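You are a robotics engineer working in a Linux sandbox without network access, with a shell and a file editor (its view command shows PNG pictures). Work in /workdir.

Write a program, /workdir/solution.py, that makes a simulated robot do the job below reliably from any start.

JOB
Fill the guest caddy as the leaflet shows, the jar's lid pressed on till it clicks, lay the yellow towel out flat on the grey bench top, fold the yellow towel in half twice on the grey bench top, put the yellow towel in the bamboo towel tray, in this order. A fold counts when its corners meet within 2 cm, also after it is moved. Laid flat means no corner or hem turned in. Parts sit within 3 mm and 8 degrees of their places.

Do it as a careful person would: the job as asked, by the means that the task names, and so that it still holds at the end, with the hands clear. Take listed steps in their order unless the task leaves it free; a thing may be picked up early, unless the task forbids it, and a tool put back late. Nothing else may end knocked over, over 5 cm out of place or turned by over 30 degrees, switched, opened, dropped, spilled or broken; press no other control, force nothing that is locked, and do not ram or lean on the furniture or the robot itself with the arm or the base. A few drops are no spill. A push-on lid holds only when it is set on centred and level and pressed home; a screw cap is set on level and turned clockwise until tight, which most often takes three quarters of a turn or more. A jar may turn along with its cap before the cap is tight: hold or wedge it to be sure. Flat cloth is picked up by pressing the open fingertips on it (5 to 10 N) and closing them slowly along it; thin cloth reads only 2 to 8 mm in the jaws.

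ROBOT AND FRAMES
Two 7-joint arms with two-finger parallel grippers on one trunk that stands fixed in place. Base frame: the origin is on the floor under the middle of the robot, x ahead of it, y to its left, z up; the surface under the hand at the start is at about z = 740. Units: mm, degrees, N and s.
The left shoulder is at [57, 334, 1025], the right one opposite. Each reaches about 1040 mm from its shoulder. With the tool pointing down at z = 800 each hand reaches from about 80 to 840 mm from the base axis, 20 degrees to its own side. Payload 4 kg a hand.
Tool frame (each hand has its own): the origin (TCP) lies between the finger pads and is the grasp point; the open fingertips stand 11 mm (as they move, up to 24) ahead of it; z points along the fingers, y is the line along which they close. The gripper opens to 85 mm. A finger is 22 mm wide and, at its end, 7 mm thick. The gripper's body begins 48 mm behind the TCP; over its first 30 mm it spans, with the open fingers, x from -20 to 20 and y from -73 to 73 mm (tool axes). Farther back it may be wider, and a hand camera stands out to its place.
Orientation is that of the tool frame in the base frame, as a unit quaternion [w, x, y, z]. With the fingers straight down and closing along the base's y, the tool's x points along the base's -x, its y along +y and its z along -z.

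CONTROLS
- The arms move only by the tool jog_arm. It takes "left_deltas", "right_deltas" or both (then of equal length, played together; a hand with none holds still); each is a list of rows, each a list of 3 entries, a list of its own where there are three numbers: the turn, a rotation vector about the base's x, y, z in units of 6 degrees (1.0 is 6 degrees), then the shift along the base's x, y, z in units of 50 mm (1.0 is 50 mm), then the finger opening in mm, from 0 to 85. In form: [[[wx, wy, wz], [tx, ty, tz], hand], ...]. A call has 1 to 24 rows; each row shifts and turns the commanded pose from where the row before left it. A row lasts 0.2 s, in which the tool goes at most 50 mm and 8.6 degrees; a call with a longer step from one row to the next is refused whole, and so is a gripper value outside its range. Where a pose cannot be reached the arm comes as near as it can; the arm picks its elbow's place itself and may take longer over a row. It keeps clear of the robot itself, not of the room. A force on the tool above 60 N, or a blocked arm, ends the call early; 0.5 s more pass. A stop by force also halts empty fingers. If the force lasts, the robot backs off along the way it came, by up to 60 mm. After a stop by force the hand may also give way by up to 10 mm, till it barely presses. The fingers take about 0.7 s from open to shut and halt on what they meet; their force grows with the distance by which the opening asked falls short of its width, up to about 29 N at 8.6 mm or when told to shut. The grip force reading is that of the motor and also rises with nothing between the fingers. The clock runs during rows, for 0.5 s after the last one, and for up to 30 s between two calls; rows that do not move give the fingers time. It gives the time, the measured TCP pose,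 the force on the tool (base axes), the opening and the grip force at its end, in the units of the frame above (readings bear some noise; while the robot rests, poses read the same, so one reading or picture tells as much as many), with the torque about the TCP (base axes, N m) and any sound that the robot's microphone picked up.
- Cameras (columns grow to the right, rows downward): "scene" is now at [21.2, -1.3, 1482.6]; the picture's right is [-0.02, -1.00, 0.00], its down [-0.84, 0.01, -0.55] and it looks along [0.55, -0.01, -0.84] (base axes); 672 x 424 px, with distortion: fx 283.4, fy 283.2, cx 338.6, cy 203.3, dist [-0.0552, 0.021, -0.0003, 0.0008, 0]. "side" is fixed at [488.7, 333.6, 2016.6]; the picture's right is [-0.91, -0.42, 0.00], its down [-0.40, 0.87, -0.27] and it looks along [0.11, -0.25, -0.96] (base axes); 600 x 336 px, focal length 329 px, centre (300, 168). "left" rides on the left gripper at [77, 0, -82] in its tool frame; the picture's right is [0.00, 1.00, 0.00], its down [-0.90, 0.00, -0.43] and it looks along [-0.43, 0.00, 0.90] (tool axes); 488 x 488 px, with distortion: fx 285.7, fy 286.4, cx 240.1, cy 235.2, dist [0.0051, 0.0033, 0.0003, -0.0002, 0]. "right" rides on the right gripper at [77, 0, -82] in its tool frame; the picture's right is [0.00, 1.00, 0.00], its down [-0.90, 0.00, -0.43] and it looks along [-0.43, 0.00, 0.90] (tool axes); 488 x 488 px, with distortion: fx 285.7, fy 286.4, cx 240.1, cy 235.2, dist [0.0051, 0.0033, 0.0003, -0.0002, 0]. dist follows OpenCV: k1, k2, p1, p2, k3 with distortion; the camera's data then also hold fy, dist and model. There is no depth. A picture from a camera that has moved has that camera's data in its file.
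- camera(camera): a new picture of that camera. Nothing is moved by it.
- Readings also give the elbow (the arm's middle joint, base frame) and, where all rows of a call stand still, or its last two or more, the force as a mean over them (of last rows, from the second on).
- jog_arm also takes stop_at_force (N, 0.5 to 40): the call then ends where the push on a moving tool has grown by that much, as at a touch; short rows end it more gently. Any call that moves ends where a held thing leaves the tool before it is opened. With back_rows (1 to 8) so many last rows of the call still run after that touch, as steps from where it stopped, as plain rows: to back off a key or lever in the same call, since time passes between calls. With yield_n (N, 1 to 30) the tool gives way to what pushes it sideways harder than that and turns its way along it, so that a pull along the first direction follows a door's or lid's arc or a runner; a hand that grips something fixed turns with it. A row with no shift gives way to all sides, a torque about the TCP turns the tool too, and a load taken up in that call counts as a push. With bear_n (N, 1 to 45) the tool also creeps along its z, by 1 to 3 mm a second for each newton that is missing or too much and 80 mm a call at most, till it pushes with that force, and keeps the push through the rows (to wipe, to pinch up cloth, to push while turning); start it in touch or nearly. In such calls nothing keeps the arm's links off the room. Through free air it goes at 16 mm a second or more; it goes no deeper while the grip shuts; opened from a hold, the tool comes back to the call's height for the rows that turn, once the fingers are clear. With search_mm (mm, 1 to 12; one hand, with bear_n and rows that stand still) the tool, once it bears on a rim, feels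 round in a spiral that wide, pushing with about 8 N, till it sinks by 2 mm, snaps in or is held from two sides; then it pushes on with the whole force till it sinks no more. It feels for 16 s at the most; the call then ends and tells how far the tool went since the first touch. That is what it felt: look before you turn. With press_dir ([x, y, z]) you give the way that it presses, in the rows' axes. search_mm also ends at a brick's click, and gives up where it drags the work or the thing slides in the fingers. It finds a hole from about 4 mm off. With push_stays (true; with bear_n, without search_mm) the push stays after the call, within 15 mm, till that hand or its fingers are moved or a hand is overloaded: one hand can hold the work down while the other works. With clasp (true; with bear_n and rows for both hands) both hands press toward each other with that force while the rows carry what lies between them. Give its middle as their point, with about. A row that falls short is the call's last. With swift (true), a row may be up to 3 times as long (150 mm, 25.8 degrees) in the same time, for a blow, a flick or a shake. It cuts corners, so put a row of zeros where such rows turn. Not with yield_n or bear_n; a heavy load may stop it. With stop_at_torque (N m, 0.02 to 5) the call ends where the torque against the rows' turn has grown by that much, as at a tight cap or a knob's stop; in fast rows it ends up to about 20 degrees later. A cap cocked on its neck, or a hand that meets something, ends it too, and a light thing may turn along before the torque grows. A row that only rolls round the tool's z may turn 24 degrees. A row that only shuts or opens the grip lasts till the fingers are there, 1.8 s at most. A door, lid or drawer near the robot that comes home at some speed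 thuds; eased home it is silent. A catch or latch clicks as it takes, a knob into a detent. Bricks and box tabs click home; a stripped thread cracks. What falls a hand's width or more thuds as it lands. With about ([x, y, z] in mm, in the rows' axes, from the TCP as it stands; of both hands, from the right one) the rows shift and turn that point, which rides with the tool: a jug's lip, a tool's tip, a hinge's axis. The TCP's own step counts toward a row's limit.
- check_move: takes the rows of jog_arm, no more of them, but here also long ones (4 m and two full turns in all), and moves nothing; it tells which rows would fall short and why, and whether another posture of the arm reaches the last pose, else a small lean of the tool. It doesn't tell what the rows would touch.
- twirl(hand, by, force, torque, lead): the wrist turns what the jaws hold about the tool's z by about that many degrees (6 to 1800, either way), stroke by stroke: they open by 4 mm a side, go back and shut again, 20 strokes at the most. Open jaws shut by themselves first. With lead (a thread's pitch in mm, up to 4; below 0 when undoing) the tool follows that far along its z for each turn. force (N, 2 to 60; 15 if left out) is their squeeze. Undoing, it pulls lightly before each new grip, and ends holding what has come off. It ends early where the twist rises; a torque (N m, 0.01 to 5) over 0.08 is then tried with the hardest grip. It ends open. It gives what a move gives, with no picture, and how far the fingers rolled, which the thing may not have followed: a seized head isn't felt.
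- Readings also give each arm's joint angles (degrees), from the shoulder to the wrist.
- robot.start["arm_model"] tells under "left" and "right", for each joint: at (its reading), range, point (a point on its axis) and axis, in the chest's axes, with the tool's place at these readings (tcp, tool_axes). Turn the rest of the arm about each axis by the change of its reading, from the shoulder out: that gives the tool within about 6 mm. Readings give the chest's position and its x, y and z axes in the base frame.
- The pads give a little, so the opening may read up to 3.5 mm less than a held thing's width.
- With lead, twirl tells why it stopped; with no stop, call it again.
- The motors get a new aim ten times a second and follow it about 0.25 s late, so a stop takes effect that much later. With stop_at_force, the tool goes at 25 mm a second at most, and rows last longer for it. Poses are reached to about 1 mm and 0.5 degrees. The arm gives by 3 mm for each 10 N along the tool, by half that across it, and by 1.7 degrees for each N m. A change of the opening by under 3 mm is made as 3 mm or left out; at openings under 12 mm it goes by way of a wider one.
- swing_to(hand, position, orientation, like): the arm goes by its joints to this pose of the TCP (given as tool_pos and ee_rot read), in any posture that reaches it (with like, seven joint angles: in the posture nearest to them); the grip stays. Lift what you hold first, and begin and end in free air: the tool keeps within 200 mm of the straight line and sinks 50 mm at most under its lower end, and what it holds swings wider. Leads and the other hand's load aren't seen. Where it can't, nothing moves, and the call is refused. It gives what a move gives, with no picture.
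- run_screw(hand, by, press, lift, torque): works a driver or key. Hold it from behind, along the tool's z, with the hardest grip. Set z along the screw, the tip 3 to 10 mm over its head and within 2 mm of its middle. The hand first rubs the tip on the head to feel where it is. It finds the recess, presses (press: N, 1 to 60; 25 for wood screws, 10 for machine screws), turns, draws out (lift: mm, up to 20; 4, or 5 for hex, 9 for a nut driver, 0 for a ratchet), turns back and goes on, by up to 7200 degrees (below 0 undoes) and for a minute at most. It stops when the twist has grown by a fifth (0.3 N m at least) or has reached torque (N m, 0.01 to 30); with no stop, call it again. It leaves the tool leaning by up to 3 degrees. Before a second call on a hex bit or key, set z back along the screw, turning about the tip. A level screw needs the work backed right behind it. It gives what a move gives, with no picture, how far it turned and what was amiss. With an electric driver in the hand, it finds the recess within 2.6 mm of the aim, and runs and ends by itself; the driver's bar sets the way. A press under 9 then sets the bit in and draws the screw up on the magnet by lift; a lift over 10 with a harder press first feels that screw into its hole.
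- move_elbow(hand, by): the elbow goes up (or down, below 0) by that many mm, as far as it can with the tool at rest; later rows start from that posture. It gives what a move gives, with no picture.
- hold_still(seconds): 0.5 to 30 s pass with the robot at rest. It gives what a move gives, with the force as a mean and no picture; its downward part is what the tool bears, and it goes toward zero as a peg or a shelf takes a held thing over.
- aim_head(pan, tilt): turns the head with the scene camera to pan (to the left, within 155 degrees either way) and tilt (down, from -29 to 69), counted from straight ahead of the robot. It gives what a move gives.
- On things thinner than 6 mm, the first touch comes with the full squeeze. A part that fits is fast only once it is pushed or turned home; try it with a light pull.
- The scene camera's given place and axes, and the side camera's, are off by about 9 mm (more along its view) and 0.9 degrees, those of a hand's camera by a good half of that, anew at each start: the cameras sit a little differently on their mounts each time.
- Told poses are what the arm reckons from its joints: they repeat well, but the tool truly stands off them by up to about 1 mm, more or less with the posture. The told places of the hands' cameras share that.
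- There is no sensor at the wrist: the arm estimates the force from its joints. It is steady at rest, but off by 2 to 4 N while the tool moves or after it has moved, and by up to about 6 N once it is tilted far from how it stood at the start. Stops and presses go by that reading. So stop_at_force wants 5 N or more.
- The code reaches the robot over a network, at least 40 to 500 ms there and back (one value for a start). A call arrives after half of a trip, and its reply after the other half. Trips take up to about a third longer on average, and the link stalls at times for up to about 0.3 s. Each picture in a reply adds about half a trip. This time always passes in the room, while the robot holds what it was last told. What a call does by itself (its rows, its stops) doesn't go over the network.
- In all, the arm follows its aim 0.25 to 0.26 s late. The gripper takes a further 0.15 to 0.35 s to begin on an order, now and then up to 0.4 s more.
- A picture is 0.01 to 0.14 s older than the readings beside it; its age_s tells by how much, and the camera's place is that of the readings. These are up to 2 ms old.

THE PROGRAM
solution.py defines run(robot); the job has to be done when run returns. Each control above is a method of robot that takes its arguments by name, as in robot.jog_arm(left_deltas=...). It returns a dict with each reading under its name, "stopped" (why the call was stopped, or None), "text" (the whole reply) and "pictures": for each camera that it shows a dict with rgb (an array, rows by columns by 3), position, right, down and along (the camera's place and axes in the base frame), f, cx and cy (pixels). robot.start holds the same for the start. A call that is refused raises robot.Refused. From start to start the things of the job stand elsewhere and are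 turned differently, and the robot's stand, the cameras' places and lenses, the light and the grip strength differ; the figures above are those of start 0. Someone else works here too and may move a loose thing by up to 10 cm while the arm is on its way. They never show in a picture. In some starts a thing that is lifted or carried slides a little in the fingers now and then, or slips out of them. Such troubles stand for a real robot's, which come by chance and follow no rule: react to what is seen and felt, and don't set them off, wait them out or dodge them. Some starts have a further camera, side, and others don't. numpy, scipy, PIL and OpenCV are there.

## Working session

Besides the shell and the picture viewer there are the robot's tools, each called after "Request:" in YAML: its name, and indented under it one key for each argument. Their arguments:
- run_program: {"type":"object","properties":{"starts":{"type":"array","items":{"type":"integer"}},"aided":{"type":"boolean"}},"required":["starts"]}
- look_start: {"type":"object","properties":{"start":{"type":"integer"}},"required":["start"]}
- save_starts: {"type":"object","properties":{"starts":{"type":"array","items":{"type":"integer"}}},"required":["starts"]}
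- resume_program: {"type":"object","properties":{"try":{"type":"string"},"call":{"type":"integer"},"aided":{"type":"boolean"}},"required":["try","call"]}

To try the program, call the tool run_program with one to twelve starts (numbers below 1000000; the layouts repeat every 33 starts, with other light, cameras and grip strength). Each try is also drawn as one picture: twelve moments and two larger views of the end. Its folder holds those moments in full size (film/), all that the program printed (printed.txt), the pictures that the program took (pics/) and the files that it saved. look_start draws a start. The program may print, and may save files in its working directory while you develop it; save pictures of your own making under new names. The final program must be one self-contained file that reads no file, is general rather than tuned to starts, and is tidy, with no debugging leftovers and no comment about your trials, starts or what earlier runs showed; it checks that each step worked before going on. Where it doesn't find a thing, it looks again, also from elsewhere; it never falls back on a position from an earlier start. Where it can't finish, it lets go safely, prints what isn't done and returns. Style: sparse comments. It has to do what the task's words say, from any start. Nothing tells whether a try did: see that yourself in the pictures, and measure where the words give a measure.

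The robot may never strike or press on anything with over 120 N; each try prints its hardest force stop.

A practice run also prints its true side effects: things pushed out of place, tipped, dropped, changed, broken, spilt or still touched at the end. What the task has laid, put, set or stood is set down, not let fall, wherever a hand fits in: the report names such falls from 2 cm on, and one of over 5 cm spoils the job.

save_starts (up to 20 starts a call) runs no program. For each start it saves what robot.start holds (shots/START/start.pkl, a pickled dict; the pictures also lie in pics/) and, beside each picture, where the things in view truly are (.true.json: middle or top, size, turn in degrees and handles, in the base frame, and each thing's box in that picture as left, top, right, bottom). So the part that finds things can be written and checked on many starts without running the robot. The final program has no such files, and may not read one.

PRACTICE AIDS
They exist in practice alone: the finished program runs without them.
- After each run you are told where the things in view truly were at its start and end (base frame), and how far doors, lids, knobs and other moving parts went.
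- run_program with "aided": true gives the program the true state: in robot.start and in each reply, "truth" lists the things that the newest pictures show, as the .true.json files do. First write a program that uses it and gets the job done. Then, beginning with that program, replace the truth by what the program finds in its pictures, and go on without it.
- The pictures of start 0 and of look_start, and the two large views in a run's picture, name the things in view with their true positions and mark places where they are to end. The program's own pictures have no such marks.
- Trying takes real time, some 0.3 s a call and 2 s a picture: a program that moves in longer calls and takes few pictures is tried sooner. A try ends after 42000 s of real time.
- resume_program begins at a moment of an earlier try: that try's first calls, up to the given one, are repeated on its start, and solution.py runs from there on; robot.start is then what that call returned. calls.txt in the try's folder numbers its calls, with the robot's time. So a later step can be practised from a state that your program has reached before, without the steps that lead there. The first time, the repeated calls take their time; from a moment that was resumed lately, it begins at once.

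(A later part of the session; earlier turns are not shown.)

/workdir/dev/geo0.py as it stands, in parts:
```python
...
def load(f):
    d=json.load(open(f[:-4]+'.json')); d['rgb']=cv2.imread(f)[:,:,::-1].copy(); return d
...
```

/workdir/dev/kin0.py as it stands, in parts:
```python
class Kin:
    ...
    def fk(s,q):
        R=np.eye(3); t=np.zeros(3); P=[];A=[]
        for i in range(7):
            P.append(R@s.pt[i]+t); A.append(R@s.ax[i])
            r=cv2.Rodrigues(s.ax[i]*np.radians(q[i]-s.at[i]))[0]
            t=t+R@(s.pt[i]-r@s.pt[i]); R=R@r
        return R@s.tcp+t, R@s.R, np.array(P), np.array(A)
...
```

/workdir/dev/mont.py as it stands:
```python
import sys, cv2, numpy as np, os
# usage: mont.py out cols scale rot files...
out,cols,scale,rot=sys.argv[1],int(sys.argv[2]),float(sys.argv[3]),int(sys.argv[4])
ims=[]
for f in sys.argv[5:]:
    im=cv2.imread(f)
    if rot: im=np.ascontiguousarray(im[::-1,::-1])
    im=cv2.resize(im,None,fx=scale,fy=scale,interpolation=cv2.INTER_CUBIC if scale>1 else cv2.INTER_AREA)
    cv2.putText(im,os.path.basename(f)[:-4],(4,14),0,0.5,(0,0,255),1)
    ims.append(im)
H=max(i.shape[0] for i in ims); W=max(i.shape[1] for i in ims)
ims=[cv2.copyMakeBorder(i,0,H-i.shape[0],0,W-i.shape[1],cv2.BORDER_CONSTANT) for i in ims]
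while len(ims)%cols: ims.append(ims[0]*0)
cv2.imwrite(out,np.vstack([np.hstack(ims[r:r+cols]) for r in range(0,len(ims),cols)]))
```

View /workdir/v/a.png

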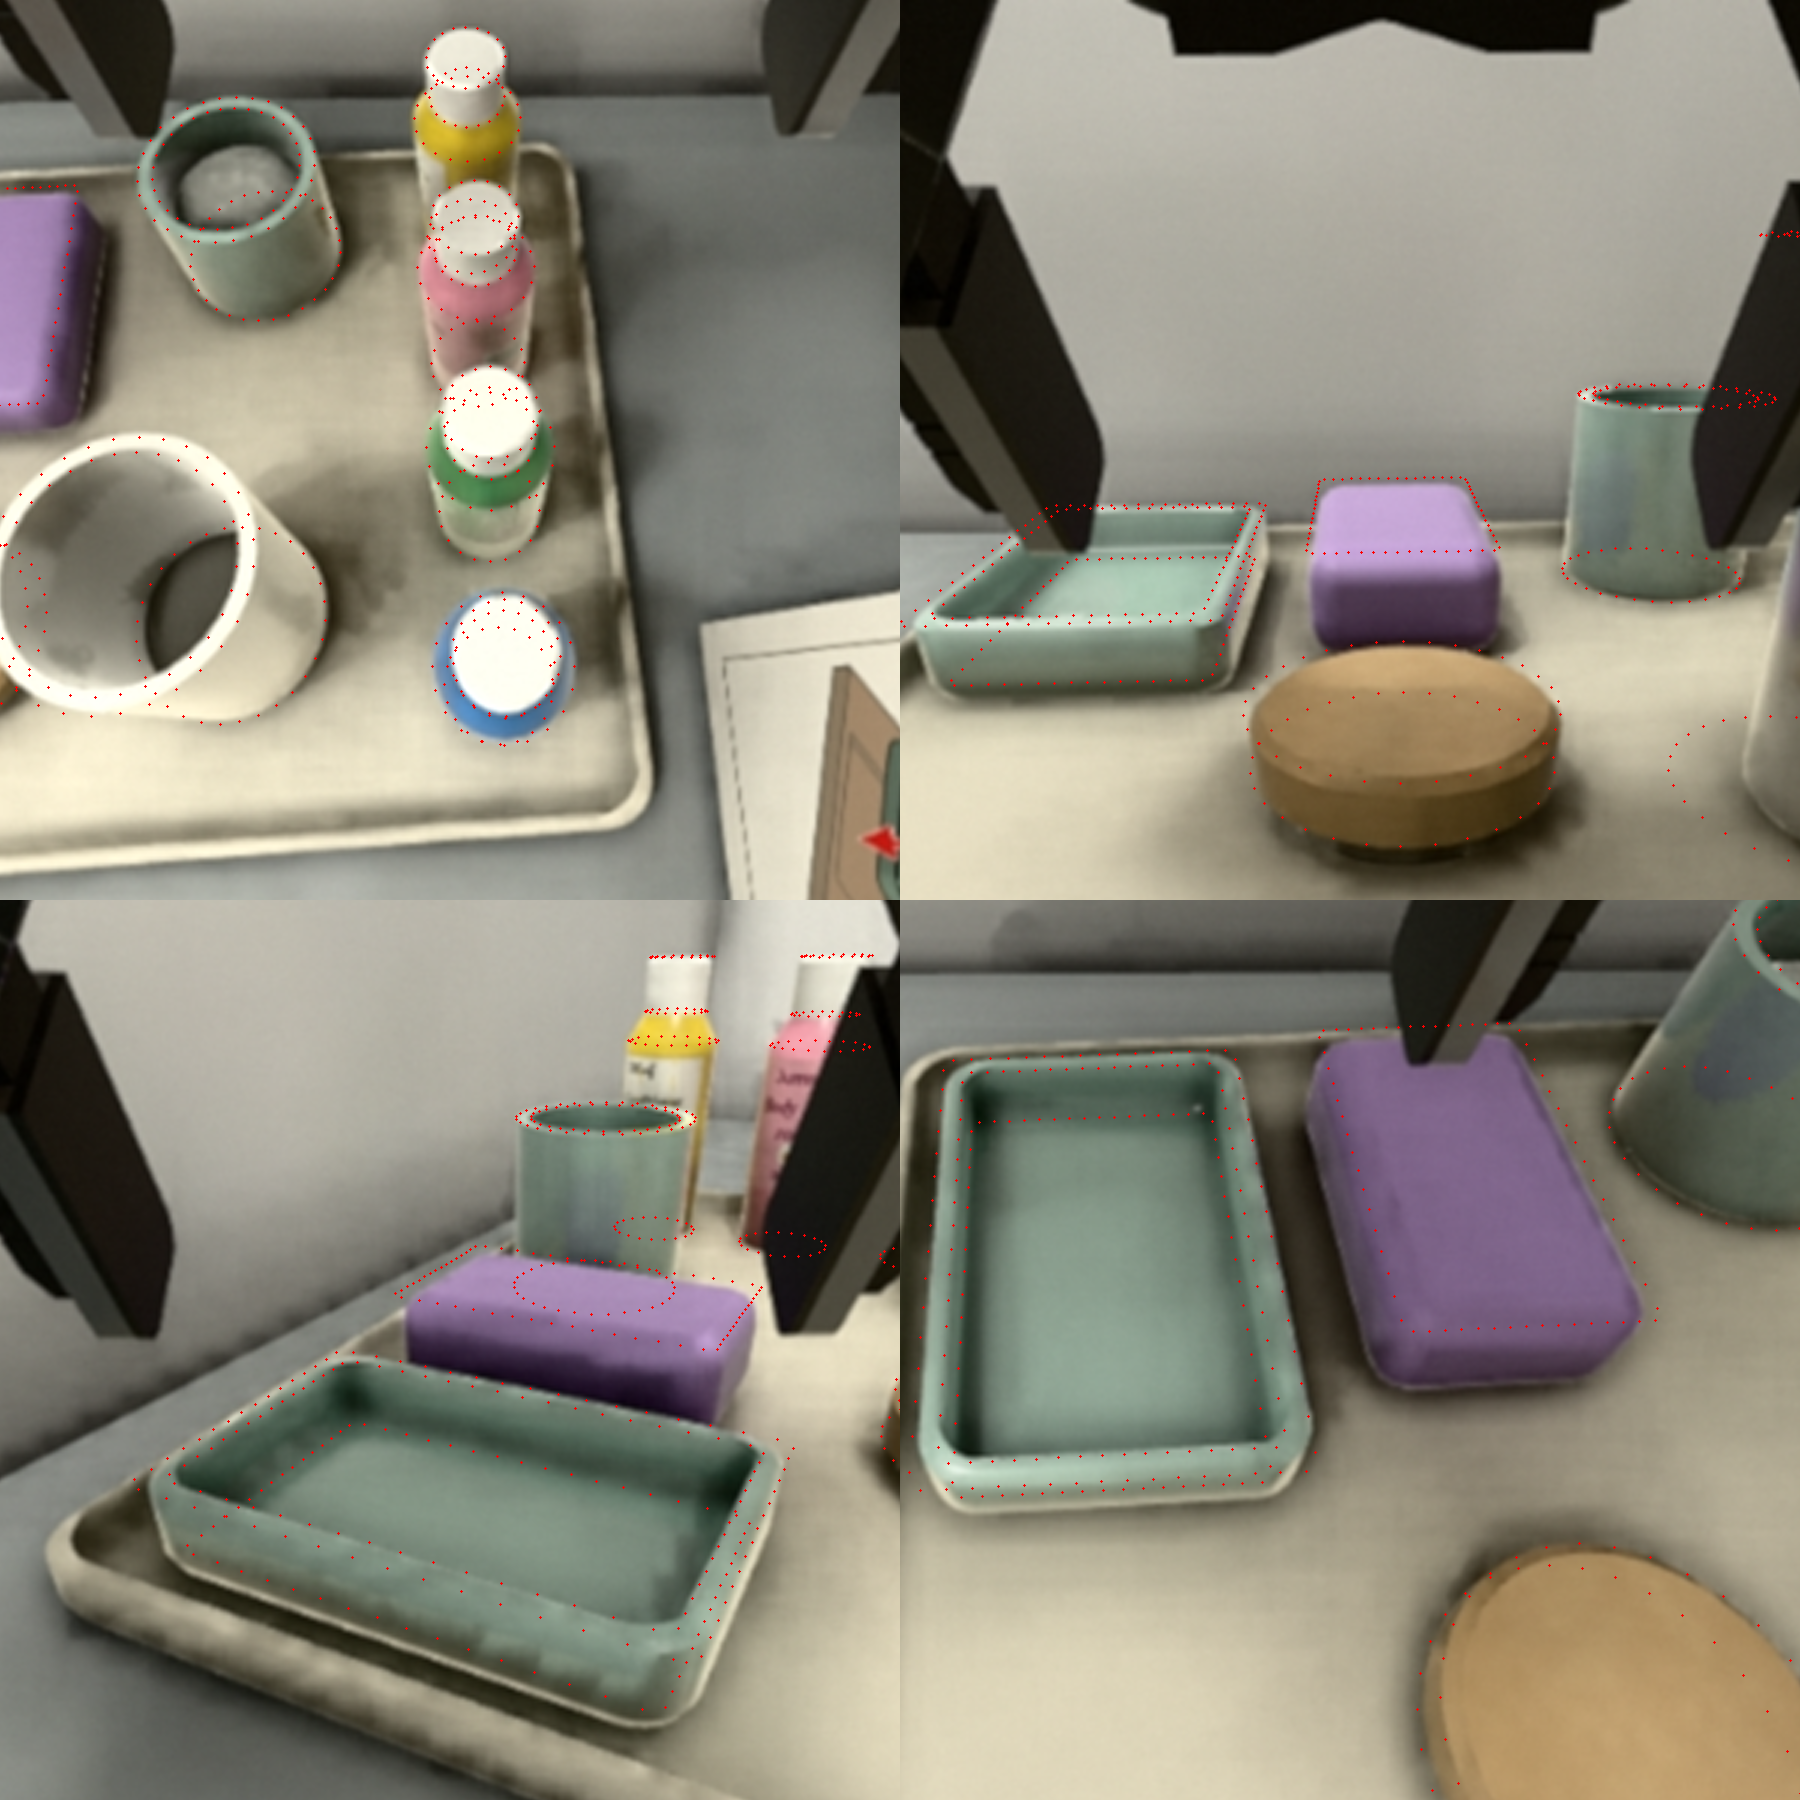

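```bash
cd /workdir && cat > dev/exp.py <<'EOF'
import numpy as np, cv2, time, os
from scipy.spatial.transform import Rotation as Rot
np.set_printoptions(precision=1, suppress=True, linewidth=200)
DOWN = np.array([[-1.,0,0],[0,1,0],[0,0,-1]])
def rz(a): return Rot.from_euler('z',a,degrees=True).as_matrix()
def ry(a): return Rot.from_euler('y',a,degrees=True).as_matrix()
def rx(a): return Rot.from_euler('x',a,degrees=True).as_matrix()
def qmat(q): return Rot.from_quat([q[1],q[2],q[3],q[0]]).as_matrix()
def quat(R):
    x,y,z,w=Rot.from_matrix(R).as_quat(); return [w,x,y,z]
TIP=lambda g: np.interp(g,[0,20,40,60,85],[24,24.1,22.5,19,10.8])
class B:
    def __init__(s, robot):
        s.r=robot; s.last=robot.start
        s.g={h:(0. if s.last[h+'_opening']<12 else s.last[h+'_opening']) for h in ('left','right')}
        s.g={h:min(85.,v) for h,v in s.g.items()}
    def p(s,h): return np.array(s.last[h+'_tool_pos'],float)
    def R(s,h): return qmat(s.last[h+'_ee_rot'])
    def say(s,h):
        l=s.last; print('  ',h,'at',s.p(h),'j',np.round(l[h+'_joint angles']),'F',l[h+'_contact_force'],'open',l[h+'_opening'],'t',l['time_s'],l['stopped'] or '')
    def go2(s,goals,step=40,turn=8,**kw):
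        D={}
        for h,(p,R,g) in goals.items():
            p=s.p(h) if p is None else np.array(p,float); R=s.R(h) if R is None else R
            if g is not None: s.g[h]=g
            D[h]=(p-s.p(h),Rot.from_matrix(R@s.R(h).T).as_rotvec(degrees=True))
        n=max(1,*[int(np.ceil(max(np.linalg.norm(d)/step,np.linalg.norm(w)/turn))) for d,w in D.values()])
        for i in range(0,n,24):
            s.last=s.r.jog_arm(**{h+'_deltas':[[list(w/n/6),list(d/n/50),s.g[h]]]*min(24,n-i) for h,(d,w) in D.items()},**kw)
            if s.last['stopped']: break
        for h in D: s.say(h)
    def go(s,h,p=None,R=None,g=None,**kw): s.go2({h:(p,R,g)},**kw)
    def swing(s,h,p,R,like):
        s.last=s.r.swing_to(hand=h,position=list(map(float,p)),orientation=quat(R),like=like); s.say(h)
    def cam(s,c):
        r=s.r.camera(camera=c)
        for t in r.get('truth',[]):
            if t['name']=='yellow towel': s.tw=np.array(t['own_corners']); print('TOWEL',c,t['own_corners'],t['lies_open'],t['top_z'])
        return r['pictures'][c]
    def pinch(s,h,xy,R,g=40,f=7,z=742):
        s.go(h,[*xy,z+TIP(g)+40],R,g); s.go(h,[*xy,z+TIP(g)+8],R,g)
        s.go(h,[*xy,z+TIP(g)-10],R,g,step=3,stop_at_force=6)
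        rows=[[[0,0,0],[0,0,0],float(v)] for v in [g,g,g]+list(np.linspace(g,0,9)[1:])+[0,0]]
        s.last=s.r.jog_arm(**{h+'_deltas':rows},bear_n=f); s.g[h]=0; s.say(h)
EOF
cat dev/exp.py > solution.py; cat >> solution.py <<'EOF'
def run(robot):
    b=B(robot)
    b.swing('left',[350,250,1000],DOWN,[10,10,0,110,0,60,165])
    b.swing('right',[400,-250,1000],DOWN,[10,10,0,110,0,60,165])
    b.cam('scene'); b.cam('right')
    c=b.tw[2]; u=np.array([1,1.])/2**.5
    b.go('right',[*(c[:2]+u*22),850],rz(-135)@DOWN,40); b.cam('right')
    b.pinch('right',c[:2]+u*22,rz(-135)@DOWN,36)
    b.cam('right')
    b.go('right',b.p('right')+[0,0,60],step=20); b.cam('right')
    b.go('right',[520,-180,1000],step=25); b.cam('scene')
    b.go('right',[430,-150,1220],step=25); b.cam('scene'); b.cam('side')
    b.go('left',[400,200,950],rz(-90+360)@ry(-64.5)@DOWN if 0 else rx(-60)@DOWN); b.cam('left')
    robot.hold_still(seconds=2); b.cam('left')
    b.go('right',None,rz(-90)@DOWN); b.cam('left')
    b.go('right',None,rz(-45)@DOWN); b.cam('left')
    b.go('right',None,rz(0)@DOWN); b.cam('left'); b.cam('scene')
    b.go('left',[350,250,1000],DOWN)
    b.go('right',[650,-150,1200],step=25)
    b.go('right',[650,-150,1160],step=25)
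    b.go('right',[280,-150,790],step=20); b.cam('scene')
    b.go('right',[280,-150,770],step=20)
    b.go('right',None,None,40)
    b.go('right',[330,-150,1050],DOWN,85); b.cam('right'); b.cam('scene')
EOF
```

```text
(no output)
```

Request:
run_program:
  starts: [0]
  aided: true

```text
start 0: the program ran to its end; ended at 54 s after 40 calls; force stops 0; side effects: none; picture: runs/005_start0/film.png
truly, at the start (base frame, mm): walnut guest caddy middle [597.0, 142.0, 753.0], turned -128.0 degrees; green shampoo bottle middle [738.0, 417.0, 786.0], turned -87.0 degrees; yellow conditioner bottle middle [733.0, 507.0, 786.0], turned -87.0 degrees; blue shower gel bottle middle [740.0, 372.0, 786.0], turned -87.0 degrees; pink body milk bottle middle [735.0, 462.0, 786.0], turned -87.0 degrees; cotton pad jar middle [667.0, 501.0, 769.0], turned -173.0 degrees; white tumbler middle [669.0, 388.0, 785.0], turned -87.0 degrees; guest soap dish middle [532.0, 464.0, 754.0], turned -87.0 degrees; lavender soap bar middle [597.0, 475.0, 758.0], turned -87.0 degrees; wooden jar lid middle [599.0, 385.0, 754.0], turned -87.0 degrees; yellow towel middle [638.0, -74.0, 762.0], its own corners [[625.0, 11.0, 743.0], [557.0, -100.0, 752.0], [550.0, -215.0, 747.0], [670.0, 14.0, 776.0]], 25% lying open; grey bench top top [600.0, -10.0, 740.0], turned -90.0 degrees; bamboo towel tray top [630.0, -450.0, 746.0], turned -90.0 degrees; cream toiletries tray middle [632.0, 432.0, 746.0], turned -87.0 degrees; guest caddy leaflet middle [891.0, 176.0, 873.0], turned -90.0 degrees
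truly, at the end (base frame, mm): walnut guest caddy middle [597.0, 142.0, 753.0], turned -128.0 degrees; green shampoo bottle middle [738.0, 417.0, 786.0], turned -87.0 degrees; yellow conditioner bottle middle [733.0, 507.0, 786.0], turned -87.0 degrees; blue shower gel bottle middle [740.0, 372.0, 786.0], turned -87.0 degrees; pink body milk bottle middle [735.0, 462.0, 786.0], turned -87.0 degrees; cotton pad jar middle [667.0, 501.0, 769.0], turned -173.0 degrees; white tumbler middle [669.0, 388.0, 785.0], turned -87.0 degrees; guest soap dish middle [532.0, 464.0, 754.0], turned -87.0 degrees; lavender soap bar middle [597.0, 475.0, 758.0], turned -87.0 degrees; wooden jar lid middle [599.0, 385.0, 754.0], turned -87.0 degrees; yellow towel middle [417.0, -142.0, 754.0], its own corners [[449.0, -135.0, 743.0], [520.0, -201.0, 743.0], [210.0, -218.0, 768.0], [476.0, -183.0, 744.0]], 36% lying open; grey bench top top [600.0, -10.0, 740.0], turned -90.0 degrees; bamboo towel tray top [630.0, -450.0, 746.0], turned -90.0 degrees; cream toiletries tray middle [632.0, 432.0, 746.0], turned -87.0 degrees
.0], [415.0, -166.0, 1206.0], [424.0, -145.0, 941.0]] 0.1 1206.0
   left at [ 351.5  248.2 1000.2] j [ -52.   35. -100.  112.   35.   76.  122.] F [-0.9, 0.1, -1.8] open 85.0 t 29.8 stopped in row 2 (left hand): the arm was blocked (upper arm on something outside); the commanded pose is now the measured one
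TOWEL left [[483.0, -105.0, 743.0], [405.0, -80.0, 842.0], [415.0, -166.0, 1206.0], [419.0, -150.0, 940.0]] 0.11 1206.0
TOWEL left [[483.0, -105.0, 743.0], [403.0, -82.0, 842.0], [415.0, -166.0, 1206.0], [420.0, -151.0, 940.0]] 0.12 1206.0
   right at [ 429.5 -150.5 1220.5] j [ 36.  16.  16.  56.  -5. 109.  68.] F [1.0, -1.6, -1.3] open 3.8 t 34.5 
TOWEL left [[419.0, -86.0, 743.0], [368.0, -144.0, 840.0], [429.0, -173.0, 1207.0], [437.0, -160.0, 939.0]] 0.11 1207.0
   right at [ 429.2 -150.  1219.8] j [ 31.  15.   8.  56.  -2. 108. 111.] F [2.3, -2.2, -0.2] open 3.5 t 36.4 
TOWEL left [[376.0, -115.0, 743.0], [384.0, -194.0, 839.0], [445.0, -166.0, 1206.0], [441.0, -152.0, 939.0]] 0.12 1206.0
   right at [ 429.8 -150.5 1219.7] j [ 27.  16.   3.  56.  -1. 108. 155.] F [0.8, -1.8, -0.4] open 3.5 t 38.3 
TOWEL left [[368.0, -156.0, 743.0], [430.0, -211.0, 839.0], [452.0, -151.0, 1205.0], [438.0, -142.0, 939.0]] 0.12 1205.0
TOWEL scene [[368.0, -161.0, 743.0], [422.0, -211.0, 838.0], [452.0, -151.0, 1205.0], [436.0, -143.0, 939.0]] 0.11 1205.0
   left at [ 350.4  250.7 1000.2] j [-51.  34. -99. 112.  34.  77. 121.] F [0.1, 0.1, -0.9] open 85.0 t 39.2 
   right at [ 547.2 -150.  1208.3] j [ 21.  35.   3.  27.  -2. 118. 161.] F [0.4, -2.6, 0.0] open 3.5 t 40.8 
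   right at [ 566.6 -150.6 1196.9] j [ 20.  38.   3.  24.  -2. 118. 161.] F [0.8, -2.0, -0.3] open 3.5 t 41.8 
   right at [ 278.6 -150.8  789.8] j [ 37.  27.  -3. 136.   7.  16. 134.] F [2.2, 0.8, -0.2] open 3.5 t 47.9 
TOWEL scene [[449.0, -135.0, 743.0], [520.0, -201.0, 743.0], [301.0, -151.0, 775.0], [474.0, -184.0, 743.0]] 0.34 785.0
   right at [ 280.1 -149.9  774.2] j [ 37.  30.  -3. 137.   8.  13. 133.] F [0.2, -1.2, 12.7] open 3.5 t 48.8 
   right at [ 279.9 -149.8  777.1] j [ 37.  30.  -3. 137.   8.  14. 133.] F [0.2, -0.1, 0.4] open 39.5 t 51.5 
   right at [ 330.1 -150.6 1042.7] j [ 23.   3. -11. 104.   0.  72. 146.] F [0.9, -0.4, 0.1] open 85.0 t 53.5 
TOWEL right [[449.0, -135.0, 743.0], [520.0, -201.0, 743.0], [210.0, -218.0, 768.0], [476.0, -183.0, 744.0]] 0.36 785.0
TOWEL scene [[449.0, -135.0, 743.0], [520.0, -201.0, 743.0], [210.0, -218.0, 768.0], [476.0, -183.0, 744.0]] 0.36 785.0
```

```bash
cd /workdir; cut -c1-220 runs/005_start0/printed.txt | head -22; P=runs/005_start0/pics; ls $P/*.png | xargs -n1 basename | tr '\n' ' '; python3 dev/mont.py v/a.png 4 0.65 0 $(ls $P/*.png | tail -n +6)
```

```text
   left at [ 350.1  250.2 1000.4] j [  7.   2.  -8. 113.   0.  64. 165.] F [-0.9, 0.1, -0.6] open 85.0 t 3.5 
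   right at [ 399.6 -250.4 1000.1] j [  8.   9.  -6. 106.   1.  65. 166.] F [1.2, -1.0, -0.6] open 85.0 t 5.5 
TOWEL scene [[625.0, 11.0, 743.0], [557.0, -100.0, 752.0], [550.0, -215.0, 747.0], [670.0, 14.0, 776.0]] 0.25 804.0
TOWEL right [[625.0, 11.0, 743.0], [557.0, -100.0, 752.0], [550.0, -215.0, 747.0], [670.0, 14.0, 776.0]] 0.25 804.0
   right at [ 567.1 -199.5  850.4] j [ 28.  41.  23.  87. -18.  55.  45.] F [0.9, -1.5, 1.3] open 40.2 t 9.7 
TOWEL right [[625.0, 11.0, 743.0], [557.0, -100.0, 752.0], [550.0, -215.0, 747.0], [670.0, 14.0, 776.0]] 0.25 804.0
   right at [ 564.9 -199.1  805. ] j [ 27.  45.  21.  90. -19.  49.  46.] F [1.9, -1.7, -0.1] open 36.4 t 11.3 
   right at [ 566.1 -199.3  773.1] j [ 26.  48.  19.  91. -20.  45.  47.] F [1.2, -1.4, 0.2] open 36.4 t 12.0 
   right at [ 565.8 -199.1  766.6] j [ 26.  48.  19.  91. -21.  44.  47.] F [1.2, -2.1, 2.7] open 36.4 t 13.7 stopped in row 5 (right hand): the force on the tool changed by as much as was asked; the commanded pose now l
   right at [ 566.9 -198.7  767.1] j [ 26.  48.  19.  91. -20.  44.  47.] F [2.2, -0.8, 6.8] open 3.8 t 18.6 
TOWEL right [[625.0, 11.0, 743.0], [557.0, -98.0, 750.0], [552.0, -214.0, 753.0], [669.0, 14.0, 776.0]] 0.24 803.0
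   right at [ 565.7 -198.9  823.2] j [ 26.  43.  20.  89. -18.  51.  45.] F [1.4, -1.5, -0.2] open 3.8 t 19.9 
TOWEL right [[625.0, 11.0, 743.0], [557.0, -98.0, 751.0], [550.0, -214.0, 809.0], [669.0, 14.0, 776.0]] 0.24 809.0
   right at [ 519.9 -180.2 1000. ] j [ 33.  27.  24.  82. -11.  74.  37.] F [2.0, -0.5, -0.1] open 3.8 t 22.4 
TOWEL scene [[628.0, 10.0, 743.0], [500.0, -43.0, 746.0], [505.0, -196.0, 986.0], [648.0, -87.0, 775.0]] 0.22 986.0
   right at [ 429.1 -149.8 1219.4] j [ 42.  16.  25.  57.  -7. 109.  25.] F [1.5, -1.6, -0.6] open 3.8 t 25.2 
TOWEL scene [[464.0, -94.0, 743.0], [392.0, -76.0, 843.0], [414.0, -165.0, 1205.0], [425.0, -149.0, 940.0]] 0.11 1205.0
TOWEL side [[475.0, -103.0, 743.0], [397.0, -71.0, 845.0], [415.0, -166.0, 1206.0], [424.0, -145.0, 941.0]] 0.1 1206.0
   left at [ 351.5  248.2 1000.2] j [ -52.   35. -100.  112.   35.   76.  122.] F [-0.9, 0.1, -1.8] open 85.0 t 29.8 stopped in row 2 (left hand): the arm was blocked (upper arm on something outside); the commanded pose 
TOWEL left [[483.0, -105.0, 743.0], [405.0, -80.0, 842.0], [415.0, -166.0, 1206.0], [419.0, -150.0, 940.0]] 0.11 1206.0
TOWEL left [[483.0, -105.0, 743.0], [403.0, -82.0, 842.0], [415.0, -166.0, 1206.0], [420.0, -151.0, 940.0]] 0.12 1206.0
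   right at [ 429.5 -150.5 1220.5] j [ 36.  16.  16.  56.  -5. 109.  68.] F [1.0, -1.6, -1.3] open 3.8 t 34.5 
000_left.png 000_right.png 000_scene.png 000_side.png 004_scene.png 005_right.png 007_right.png 014_right.png 016_right.png 018_scene.png 020_scene.png 021_side.png 023_left.png 026_left.png 028_left.png 030_left.png 033_left.png 034_scene.png 041_scene.png 046_right.png 047_scene.png 
```

View /workdir/v/a.png

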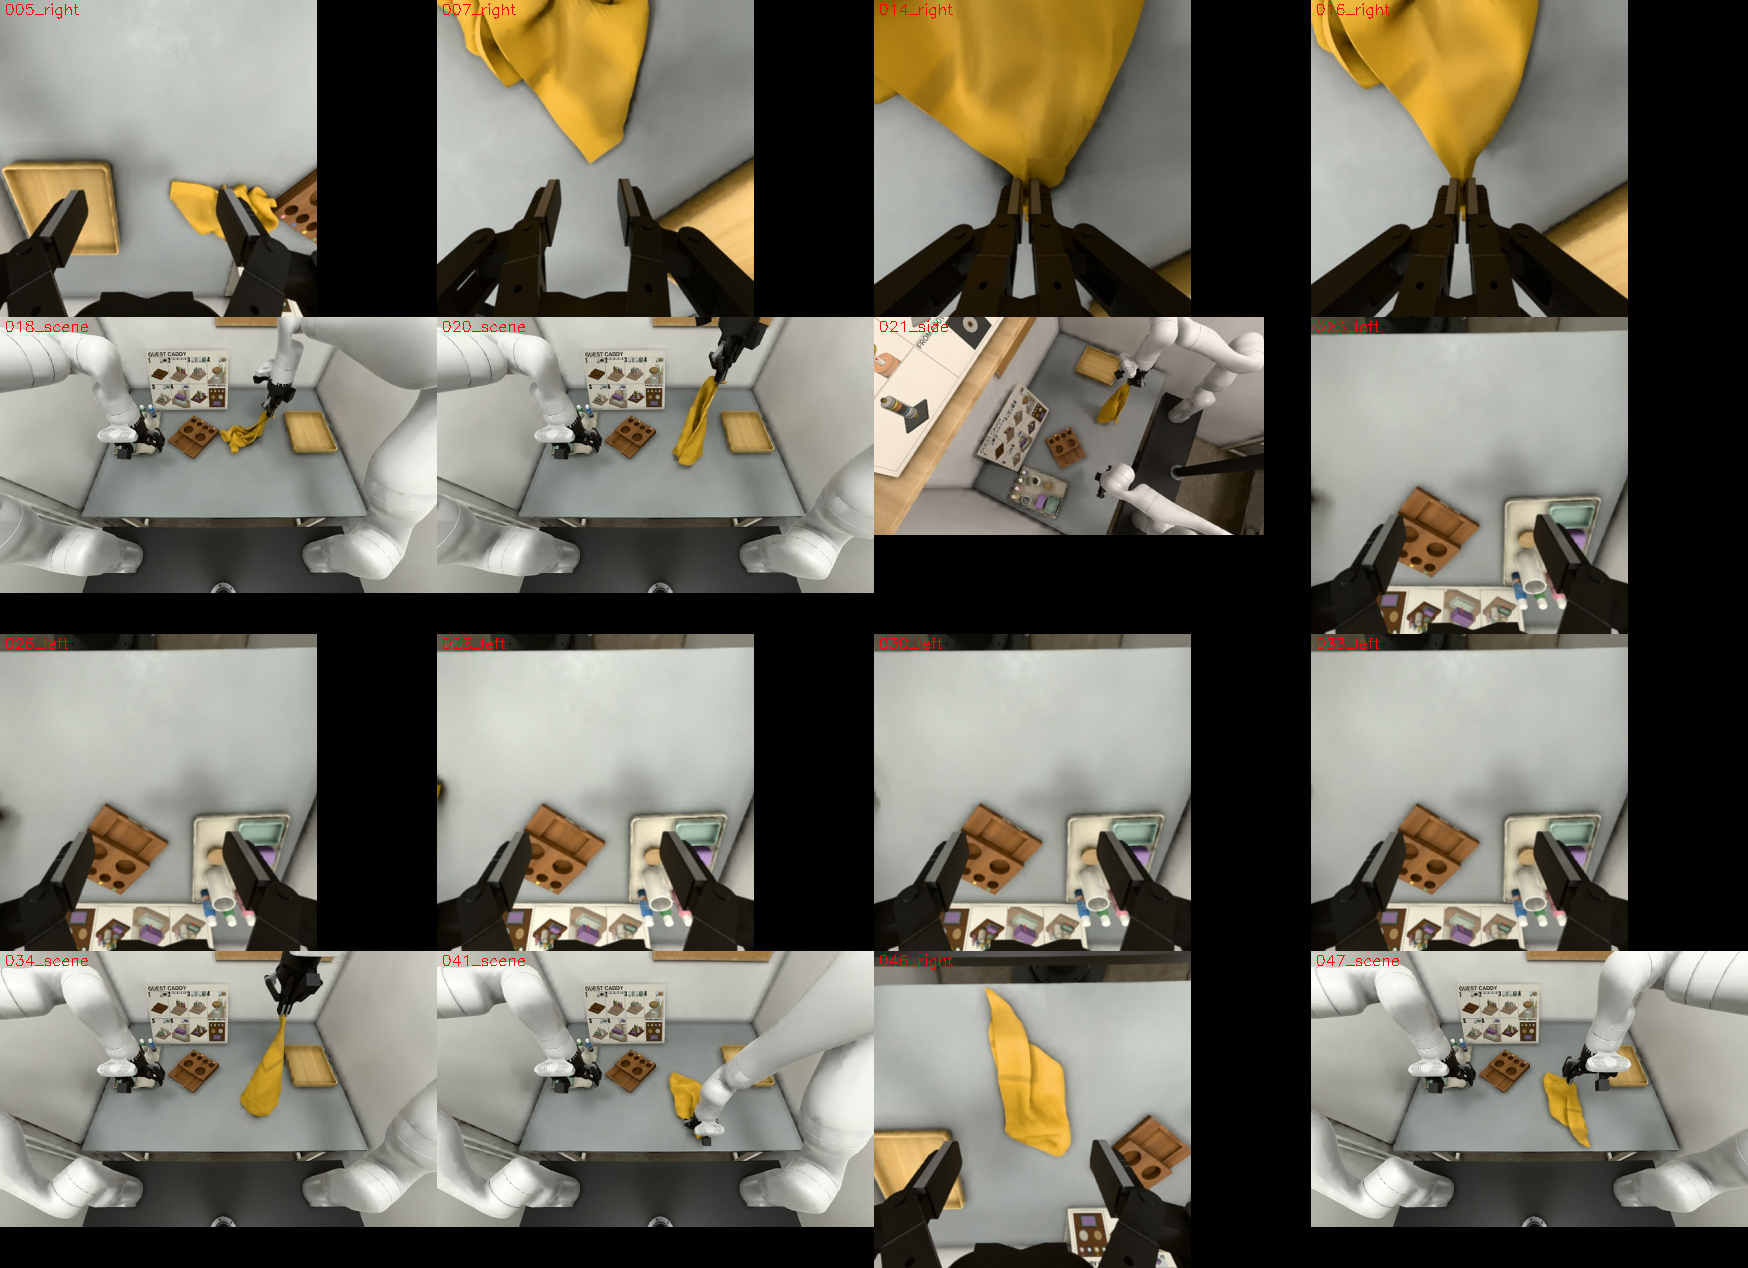

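```bash
cd /workdir && python3 -c "
import cv2,numpy as np
P='runs/005_start0/pics/'
a=cv2.imread(P+'046_right.png')[20:280,140:340]; b=cv2.imread(P+'020_scene.png')[60:260,300:480]; c=cv2.imread(P+'034_scene.png')[70:270,330:510]
f=lambda i:cv2.resize(i,None,fx=780/i.shape[0],fy=780/i.shape[0],interpolation=cv2.INTER_CUBIC)
cv2.imwrite('v/a.png',np.hstack([f(a),f(b)[:,100:-100],f(c)[:,100:-100]]))
"; python3 -c "
import json,glob
for i in range(33):
    T={}
    for f in glob.glob(f'/workdir/shots/{i}/pics/*.true.json'):
        for t in json.load(open(f))['things']: T[t['name']]=t
    if i%3==0: print(i,T['yellow towel']['centre'],T['yellow towel']['own_corners'])
" | sed 's/\.0//g'
```

```text
0 [638, -74, 762] [[625, 11, 743], [557, -100, 752], [550, -215, 747], [670, 14, 776]]
3 [712, -177, 762] [[684, -70, 744], [633, -192, 748], [611, -315, 744], [739, -98, 785]]
6 [735, -127, 761] [[697, -27, 753], [663, -150, 745], [657, -274, 746], [755, -40, 770]]
9 [652, -84, 761] [[649, 27, 745], [567, -80, 747], [529, -192, 747], [699, 6, 768]]
12 [692, -171, 763] [[646, -72, 744], [621, -200, 746], [619, -315, 746], [708, -84, 789]]
15 [631, -79, 762] [[620, 29, 744], [546, -78, 754], [511, -191, 747], [681, 4, 770]]
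18 [700, -104, 761] [[678, 7, 745], [597, -110, 773], [591, -228, 745], [777, -45, 768]]
21 [635, -93, 763] [[594, 7, 745], [560, -117, 746], [547, -231, 747], [657, -11, 796]]
24 [595, -55, 762] [[536, 37, 745], [525, -99, 756], [544, -215, 744], [601, 28, 771]]
27 [631, -152, 763] [[605, -42, 744], [553, -164, 752], [526, -274, 747], [659, -61, 781]]
30 [623, -9, 761] [[597, 97, 745], [530, -27, 782], [521, -131, 745], [658, 84, 759]]
```

View /workdir/v/a.png

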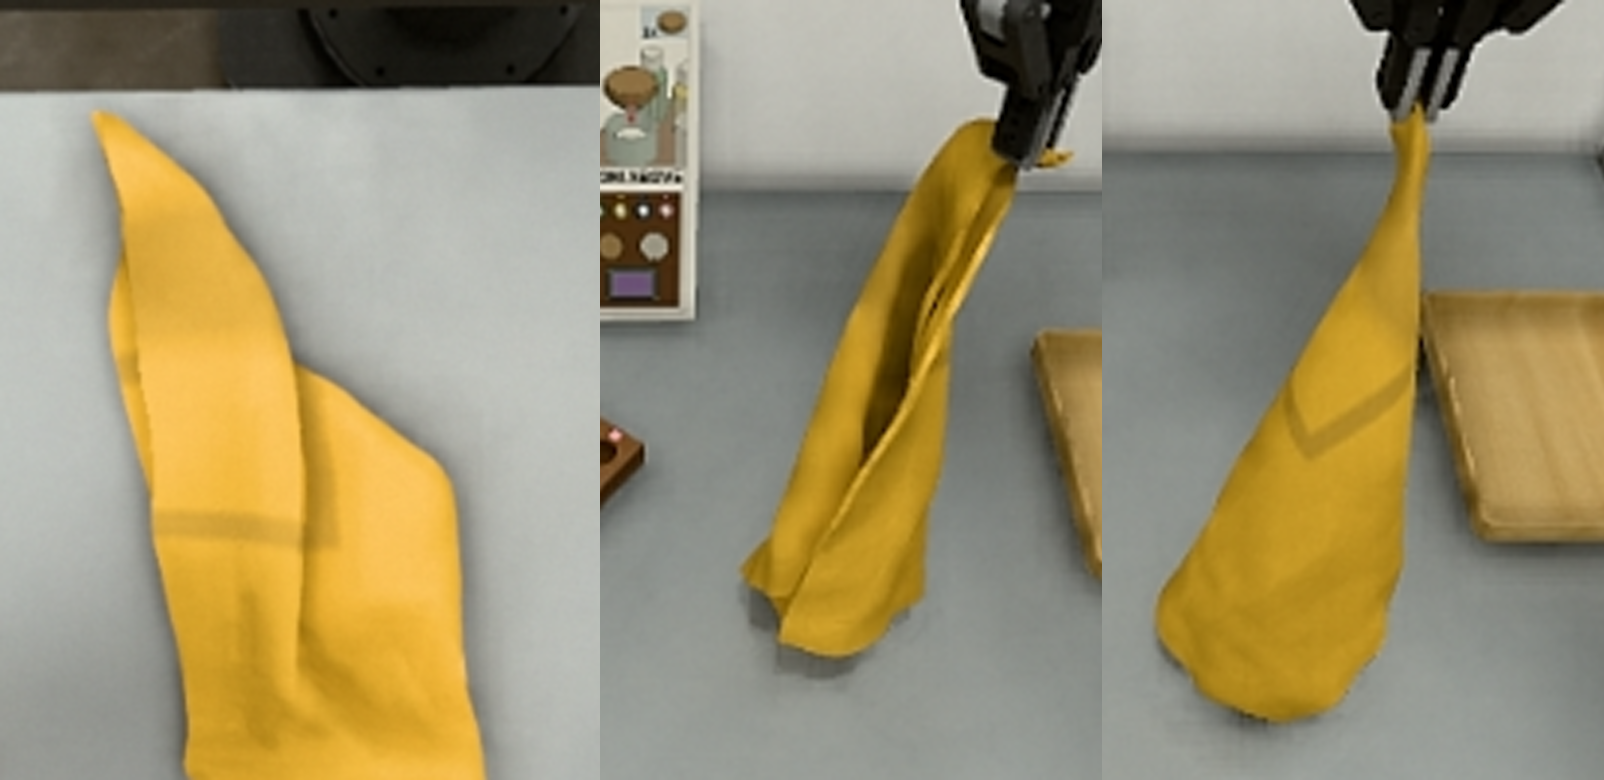

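```bash
cd /workdir/dev && cat > t4.py <<'EOF'
import re,pickle,numpy as np,cv2
from scipy.spatial.transform import Rotation as Rot
np.set_printoptions(precision=1, suppress=True, linewidth=200)
exec(open('kin0.py').read())
st=pickle.load(open('../shots/0/start.pkl','rb'))
K=Kin(st['arm_model']['left'],np.array(st['chest position']))
Q=[eval(m) for m in re.findall(r'^left goal .*? j (\[.*?\])',open('../runs/004_start0/printed.txt').read(),re.M)][:21]
Q3=[eval(m) for m in re.findall(r'^left goal .*? j (\[.*?\])',open('../runs/003_start0/printed.txt').read(),re.M)][:13]
def sim(q,p1,R1,W):
    q=np.array(q,float); p0,R0,_,_=K.fk(q); w=cv2.Rodrigues(R1@R0.T)[0]; n=20
    for i in range(1,n+1):
        p=p0+(p1-p0)*i/n; R=cv2.Rodrigues(w*i/n)[0]@R0
        for it in range(3):
            tp,tR,P,A=K.fk(q); e=np.r_[p-tp,300*cv2.Rodrigues(R@tR.T)[0].ravel()]
            J=np.vstack([np.cross(A,tp-P).T,300*A.T])
            q+=np.degrees(W*(J.T@np.linalg.solve((J*W)@J.T+25*np.eye(6),e)))
    return q
for S in (Q,Q3):
  for a,b in zip(S,S[1:]):
    p,R,_,_=K.fk(b); print(np.array(b), sim(a,p,R,np.ones(7))-b)
for h in ('left','right'):
    k=Kin(st['arm_model'][h],np.array(st['chest position'])); print(k.fk(np.zeros(7)))
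EOF
python3 t4.py | head -60
cat > t5.py <<'EOF'
import json,glob,numpy as np,cv2
def rect(c,yaw,w,h): return cv2.boxPoints(((float(c[0]),float(c[1])),(w,h),float(yaw)))
for i in range(33):
    T={}
    for f in glob.glob(f'/workdir/shots/{i}/pics/*.true.json'):
        for t in json.load(open(f))['things']: T[t['name']]=t
    b=np.array(T['grey bench top']['top'][:2]); o=b-[390,570]
    m=np.zeros((1140,780),np.uint8); m[1:-1,1:-1]=1
    c=T['walnut guest caddy']
    for r in (rect(c['centre'][:2]-o,c['yaw'],170,200),rect(b+[30,-440]-o,0,260,210),rect(b+[25,438]-o,0,290,210),rect(b+[290,190]-o,0,200,440)): cv2.fillPoly(m,[np.round(r).astype(np.int32)],0)
    D=cv2.distanceTransform(m,cv2.DIST_L2,5); out=[]
    for yaws in ([0],[90],range(0,180,10)):
        best=(0,)
        for yaw in yaws:
            r=rect((0,0),yaw,400,300); pts=np.vstack([np.linspace(r[k],r[(k+1)%4],25) for k in range(4)]+[rect((0,0),yaw,200,150)]).round().astype(int)
            X,Y=np.meshgrid(np.arange(140,500,4),np.arange(150,800,4))
            d=D[np.clip(Y[...,None]+pts[:,1],0,1139),np.clip(X[...,None]+pts[:,0],0,779)].min(-1)
            k=np.unravel_index(d.argmax(),d.shape)
            if d[k]>best[0]: best=(int(d[k]),yaw,int(X[k]),int(Y[k]-570))
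        out.append(best)
    print(i,(np.array(c['centre'][:2])-b+[390,0]),c['yaw'],out)
EOF
python3 t5.py
```

```text
[ 27.5  42.1  11.6  74.   -8.8  64.7 104.9] [-0.3 -0.  -0.6 -0.   0.4 -0.  -0.3]
[ 33.3  46.1  25.8  69.1 -19.8  69.   52.5] [ 0.2  0.1  0.4  0.  -0.3  0.1  0.2]
[ 37.1  49.1  39.7  68.  -30.2  72.9   1.1] [ 0.   0.   0.1  0.  -0.1  0.   0. ]
[ 42.   50.8  52.5  72.5 -39.6  75.1 -50.5] [ 0.2  0.2  0.5  0.  -0.4  0.2  0.2]
[  49.6   53.8   66.6   78.6  -48.9   78.3 -103.3] [-0.2 -0.4 -0.8 -0.   0.6 -0.4 -0.4]
[ 50.4  49.8  61.4 104.6 -75.3  55.4 -94.1] [ 0.   0.   0.1  0.  -0.   0.1  0. ]
[ 48.7  42.9  49.5  84.7 -33.9  67.7 -14. ] [ 0.3  0.2  0.6  0.  -0.4  0.2  0.3]
[ 33.9  37.5  22.2  83.2 -14.9  62.2  81. ] [-0.2 -0.  -0.4 -0.   0.3 -0.1 -0.2]
[ 27.5  36.3  21.6  85.3 -14.5  61.1  87.1] [ 0.4  0.1  0.7  0.  -0.5  0.1  0.4]
[ 27.4  36.7  21.6  84.7 -14.5  61.8  87.1] [-0. -0. -0. -0.  0. -0. -0.]
[ 27.4  36.3  21.5  85.2 -14.3  61.1  87.5] [ 0.   0.   0.1  0.  -0.   0.   0. ]
[ -1.1  36.5  21.8  94.3 -16.2  52.2 119. ] [-0.5 -0.1 -0.7 -0.   0.5 -0.1 -0.5]
[  1.1  43.   20.8  80.9 -16.2  59.2 112.8] [ 0.5  0.1  0.9  0.  -0.7  0.1  0.5]
[ -1.   50.   21.8  60.4 -17.2  72.3 110.7] [-0.3 -0.1 -0.8 -0.   0.6 -0.1 -0.4]
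[ -4.7  61.9  20.5  31.5 -18.2  88.4 105.4] [ 0.2  0.   0.8  0.  -0.7  0.1  0.2]
[ 11.3  32.5  22.2  85.9 -13.2  64.2 103.7] [-0. -0. -0. -0.  0. -0. -0.]
[  5.8  40.7  24.9  99.1  -9.7  40.9 110.4] [-0. -0. -0. -0.  0. -0. -0.]
[35.8 58.7 42.3 84.6 -0.3 50.8 81.3] [-0.1 -0.1 -0.3 -0.   0.4 -0.  -0.3]
[  9.7  18.6  16.6 107.6  -6.3  54.5 144.9] [ 0.5  0.   0.6  0.  -0.2  0.   0.3]
[  6.4  35.9  20.9 127.6   6.2  -9.5 151.3] [-0.5 -0.1 -0.7 -0.  -2.4  0.   2.5]
[ -5.5  68.6 -53.8  18.2  53.7  71.8 170.4] [-0.1  0.2 -1.6 -0.   1.6  0.2 -0.2]
[  6.7  71.  -49.6   8.1  54.6  75.9 167. ] [-0.   0.1 -1.4 -0.   1.4  0.1 -0.1]
[ 11.4  72.5 -48.1   3.5  54.7  76.9 166. ] [-0.   0.  -0.6  0.   0.6  0.  -0. ]
[ 12.8  73.1 -47.8   1.8  54.6  77.4 166.1] [-0.  -0.  -0.2  0.   0.2 -0.  -0. ]
[-17.8  60.5 -45.8  64.3  58.   45.6 145.5] [-0.1  0.1 -0.4 -0.   0.4  0.2 -0.2]
[ -7.9  60.8 -43.8  62.   60.1  48.3 137.1] [ 0.2 -0.2  0.7  0.  -0.7 -0.3  0.3]
[  3.1  63.2 -41.7  54.2  59.5  52.8 132.9] [-0.2  0.2 -0.7 -0.   0.7  0.3 -0.2]
[ 13.9  67.9 -41.9  41.4  59.8  59.2 131.9] [ 0.2 -0.2  0.8  0.  -0.8 -0.3  0.2]
[-11.4  44.9 -56.   77.2  36.8  76.6 135.3] [-0.2  0.2 -0.5 -0.   0.4  0.2 -0.3]
[ 11.3  74.6 -47.3  12.2  37.3 117.5 157.4] [-0.   0.  -0.5 -0.   0.5  0.  -0.1]
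[ -5.   51.2 -50.8  76.3  40.1  70.8 131.8] [-0.2  0.2 -0.5 -0.   0.4  0.2 -0.3]
[-38.   42.8 -56.4  81.5  36.1  74.9 159.2] [-0.4  0.4 -1.  -0.   0.7  0.4 -0.5]
(array([  60. ,  328.9, 2069.5]), array([[-1., -0., -0.],
       [ 0., -1.,  0.],
       [-0.,  0.,  1.]]), array([[  60. ,  330.2,  896.4],
       [  60. ,  335.6, 1024.8],
       [  60. ,  342. , 1235.2],
       [  60. ,  335.5, 1445.6],
       [  60. ,  329.2, 1654. ],
       [  60. ,  329. , 1760. ],
       [  60.1,  328.8, 1927.4]]), array([[ 0.,  0., -1.],
       [ 0.,  1.,  0.],
       [-0.,  0.,  1.],
       [ 0.,  1.,  0.],
       [-0., -0.,  1.],
       [ 0.,  1.,  0.],
       [-0.,  0.,  1.]]))
(array([  60. , -328.5, 2069.4]), array([[-1., -0., -0.],
       [ 0., -1., -0.],
       [-0., -0.,  1.]]), array([[  60. , -329.8,  896.4],
       [  60. , -335.1, 1024.8],
       [  60. , -341.5, 1235.1],
       [  60. , -335.2, 1445.6],
       [  60. , -328.8, 1654. ],
       [  60. , -328.6, 1759.9],
       [  60. , -328.5, 1927.4]]), array([[ 0.,  0.,  1.],
       [-0.,  1.,  0.],
       [-0., -0., -1.],
       [ 0.,  1.,  0.],
       [-0.,  0., -1.],
0 [387. 152.] -128.0 [(29, 0, 232, -156), (14, 90, 164, -120), (29, 0, 232, -156)]
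1 [429. 149.] 8.0 [(37, 0, 252, -148), (25, 90, 176, -108), (37, 0, 252, -148)]
2 [393. 148.] -1.0 [(41, 0, 244, -144), (2, 90, 152, -132), (41, 0, 244, -144)]
3 [293. 181.] -66.0 [(49, 0, 252, -136), (6, 90, 424, -128), (51, 10, 332, -124)]
4 [359. 168.] 158.0 [(38, 0, 308, -144), (6, 90, 160, -128), (38, 0, 308, -144)]
5 [319. 155.] -112.0 [(37, 0, 240, -148), (5, 90, 304, 128), (37, 0, 240, -148)]
6 [368. 173.] 163.0 [(44, 0, 328, -140), (9, 90, 160, -124), (44, 0, 328, -140)]
7 [398. 121.] -171.0 [(21, 0, 224, -164), (8, 90, 160, -124), (21, 0, 224, -164)]
8 [387. 171.] 23.0 [(41, 0, 256, -144), (14, 90, 164, -120), (41, 0, 256, -144)]
9 [343. 162.] 177.0 [(45, 0, 248, -140), (0,), (45, 0, 248, -140)]
10 [426. 189.] 169.0 [(57, 0, 260, -128), (19, 90, 172, -116), (57, 0, 260, -128)]
11 [404. 200.] -112.0 [(59, 0, 272, -124), (33, 90, 184, -100), (59, 0, 272, -124)]
12 [397. 157.] -125.0 [(33, 0, 236, -152), (18, 90, 168, -116), (33, 0, 236, -152)]
13 [337. 148.] 172.0 [(36, 0, 296, -148), (0,), (36, 0, 296, -148)]
14 [389. 180.] -137.0 [(41, 0, 244, -144), (23, 90, 176, -112), (41, 0, 244, -144)]
15 [389. 170.] -33.0 [(37, 0, 240, -148), (14, 90, 164, -120), (37, 0, 240, -148)]
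16 [401. 146.] -7.0 [(37, 0, 240, -148), (2, 90, 152, -132), (37, 0, 240, -148)]
17 [341. 159.] 47.0 [(32, 0, 248, -152), (5, 90, 332, 124), (32, 0, 248, -152)]
18 [401. 189.] 152.0 [(48, 0, 288, -136), (23, 90, 176, -112), (48, 0, 288, -136)]
19 [359. 158.] -85.0 [(49, 0, 252, -136), (0,), (49, 0, 252, -136)]
20 [290. 128.] -116.0 [(21, 0, 288, 124), (10, 90, 280, 108), (22, 10, 288, 128)]
21 [386. 186.] 21.0 [(49, 0, 252, -136), (15, 90, 168, -120), (49, 0, 252, -136)]
22 [394. 179.] 139.0 [(41, 0, 244, -144), (18, 90, 172, -116), (41, 0, 244, -144)]
23 [337. 179.] -172.0 [(51, 0, 328, -132), (1, 90, 240, -132), (51, 0, 328, -132)]
24 [402. 156.] 156.0 [(33, 0, 248, -152), (10, 90, 160, -124), (33, 0, 248, -152)]
25 [389. 169.] -174.0 [(48, 0, 276, -136), (6, 90, 156, -128), (48, 0, 276, -136)]
26 [377. 180.] -48.0 [(41, 0, 252, -140), (13, 90, 164, -120), (41, 0, 252, -140)]
27 [441. 177.] -7.0 [(53, 0, 256, -132), (22, 90, 172, -112), (53, 0, 256, -132)]
28 [387. 186.] -162.0 [(49, 0, 252, -136), (14, 90, 164, -120), (49, 0, 252, -136)]
29 [391. 169.] 115.0 [(41, 0, 328, -140), (10, 90, 160, -124), (41, 0, 328, -140)]
30 [314. 157.] -49.0 [(30, 0, 236, -152), (7, 90, 324, 124), (30, 0, 236, -152)]
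31 [313. 154.] 28.0 [(29, 0, 244, -152), (4, 90, 304, 128), (29, 0, 244, -152)]
32 [358. 130.] 15.0 [(22, 0, 244, -160), (9, 90, 356, 124), (22, 0, 244, -160)]
```

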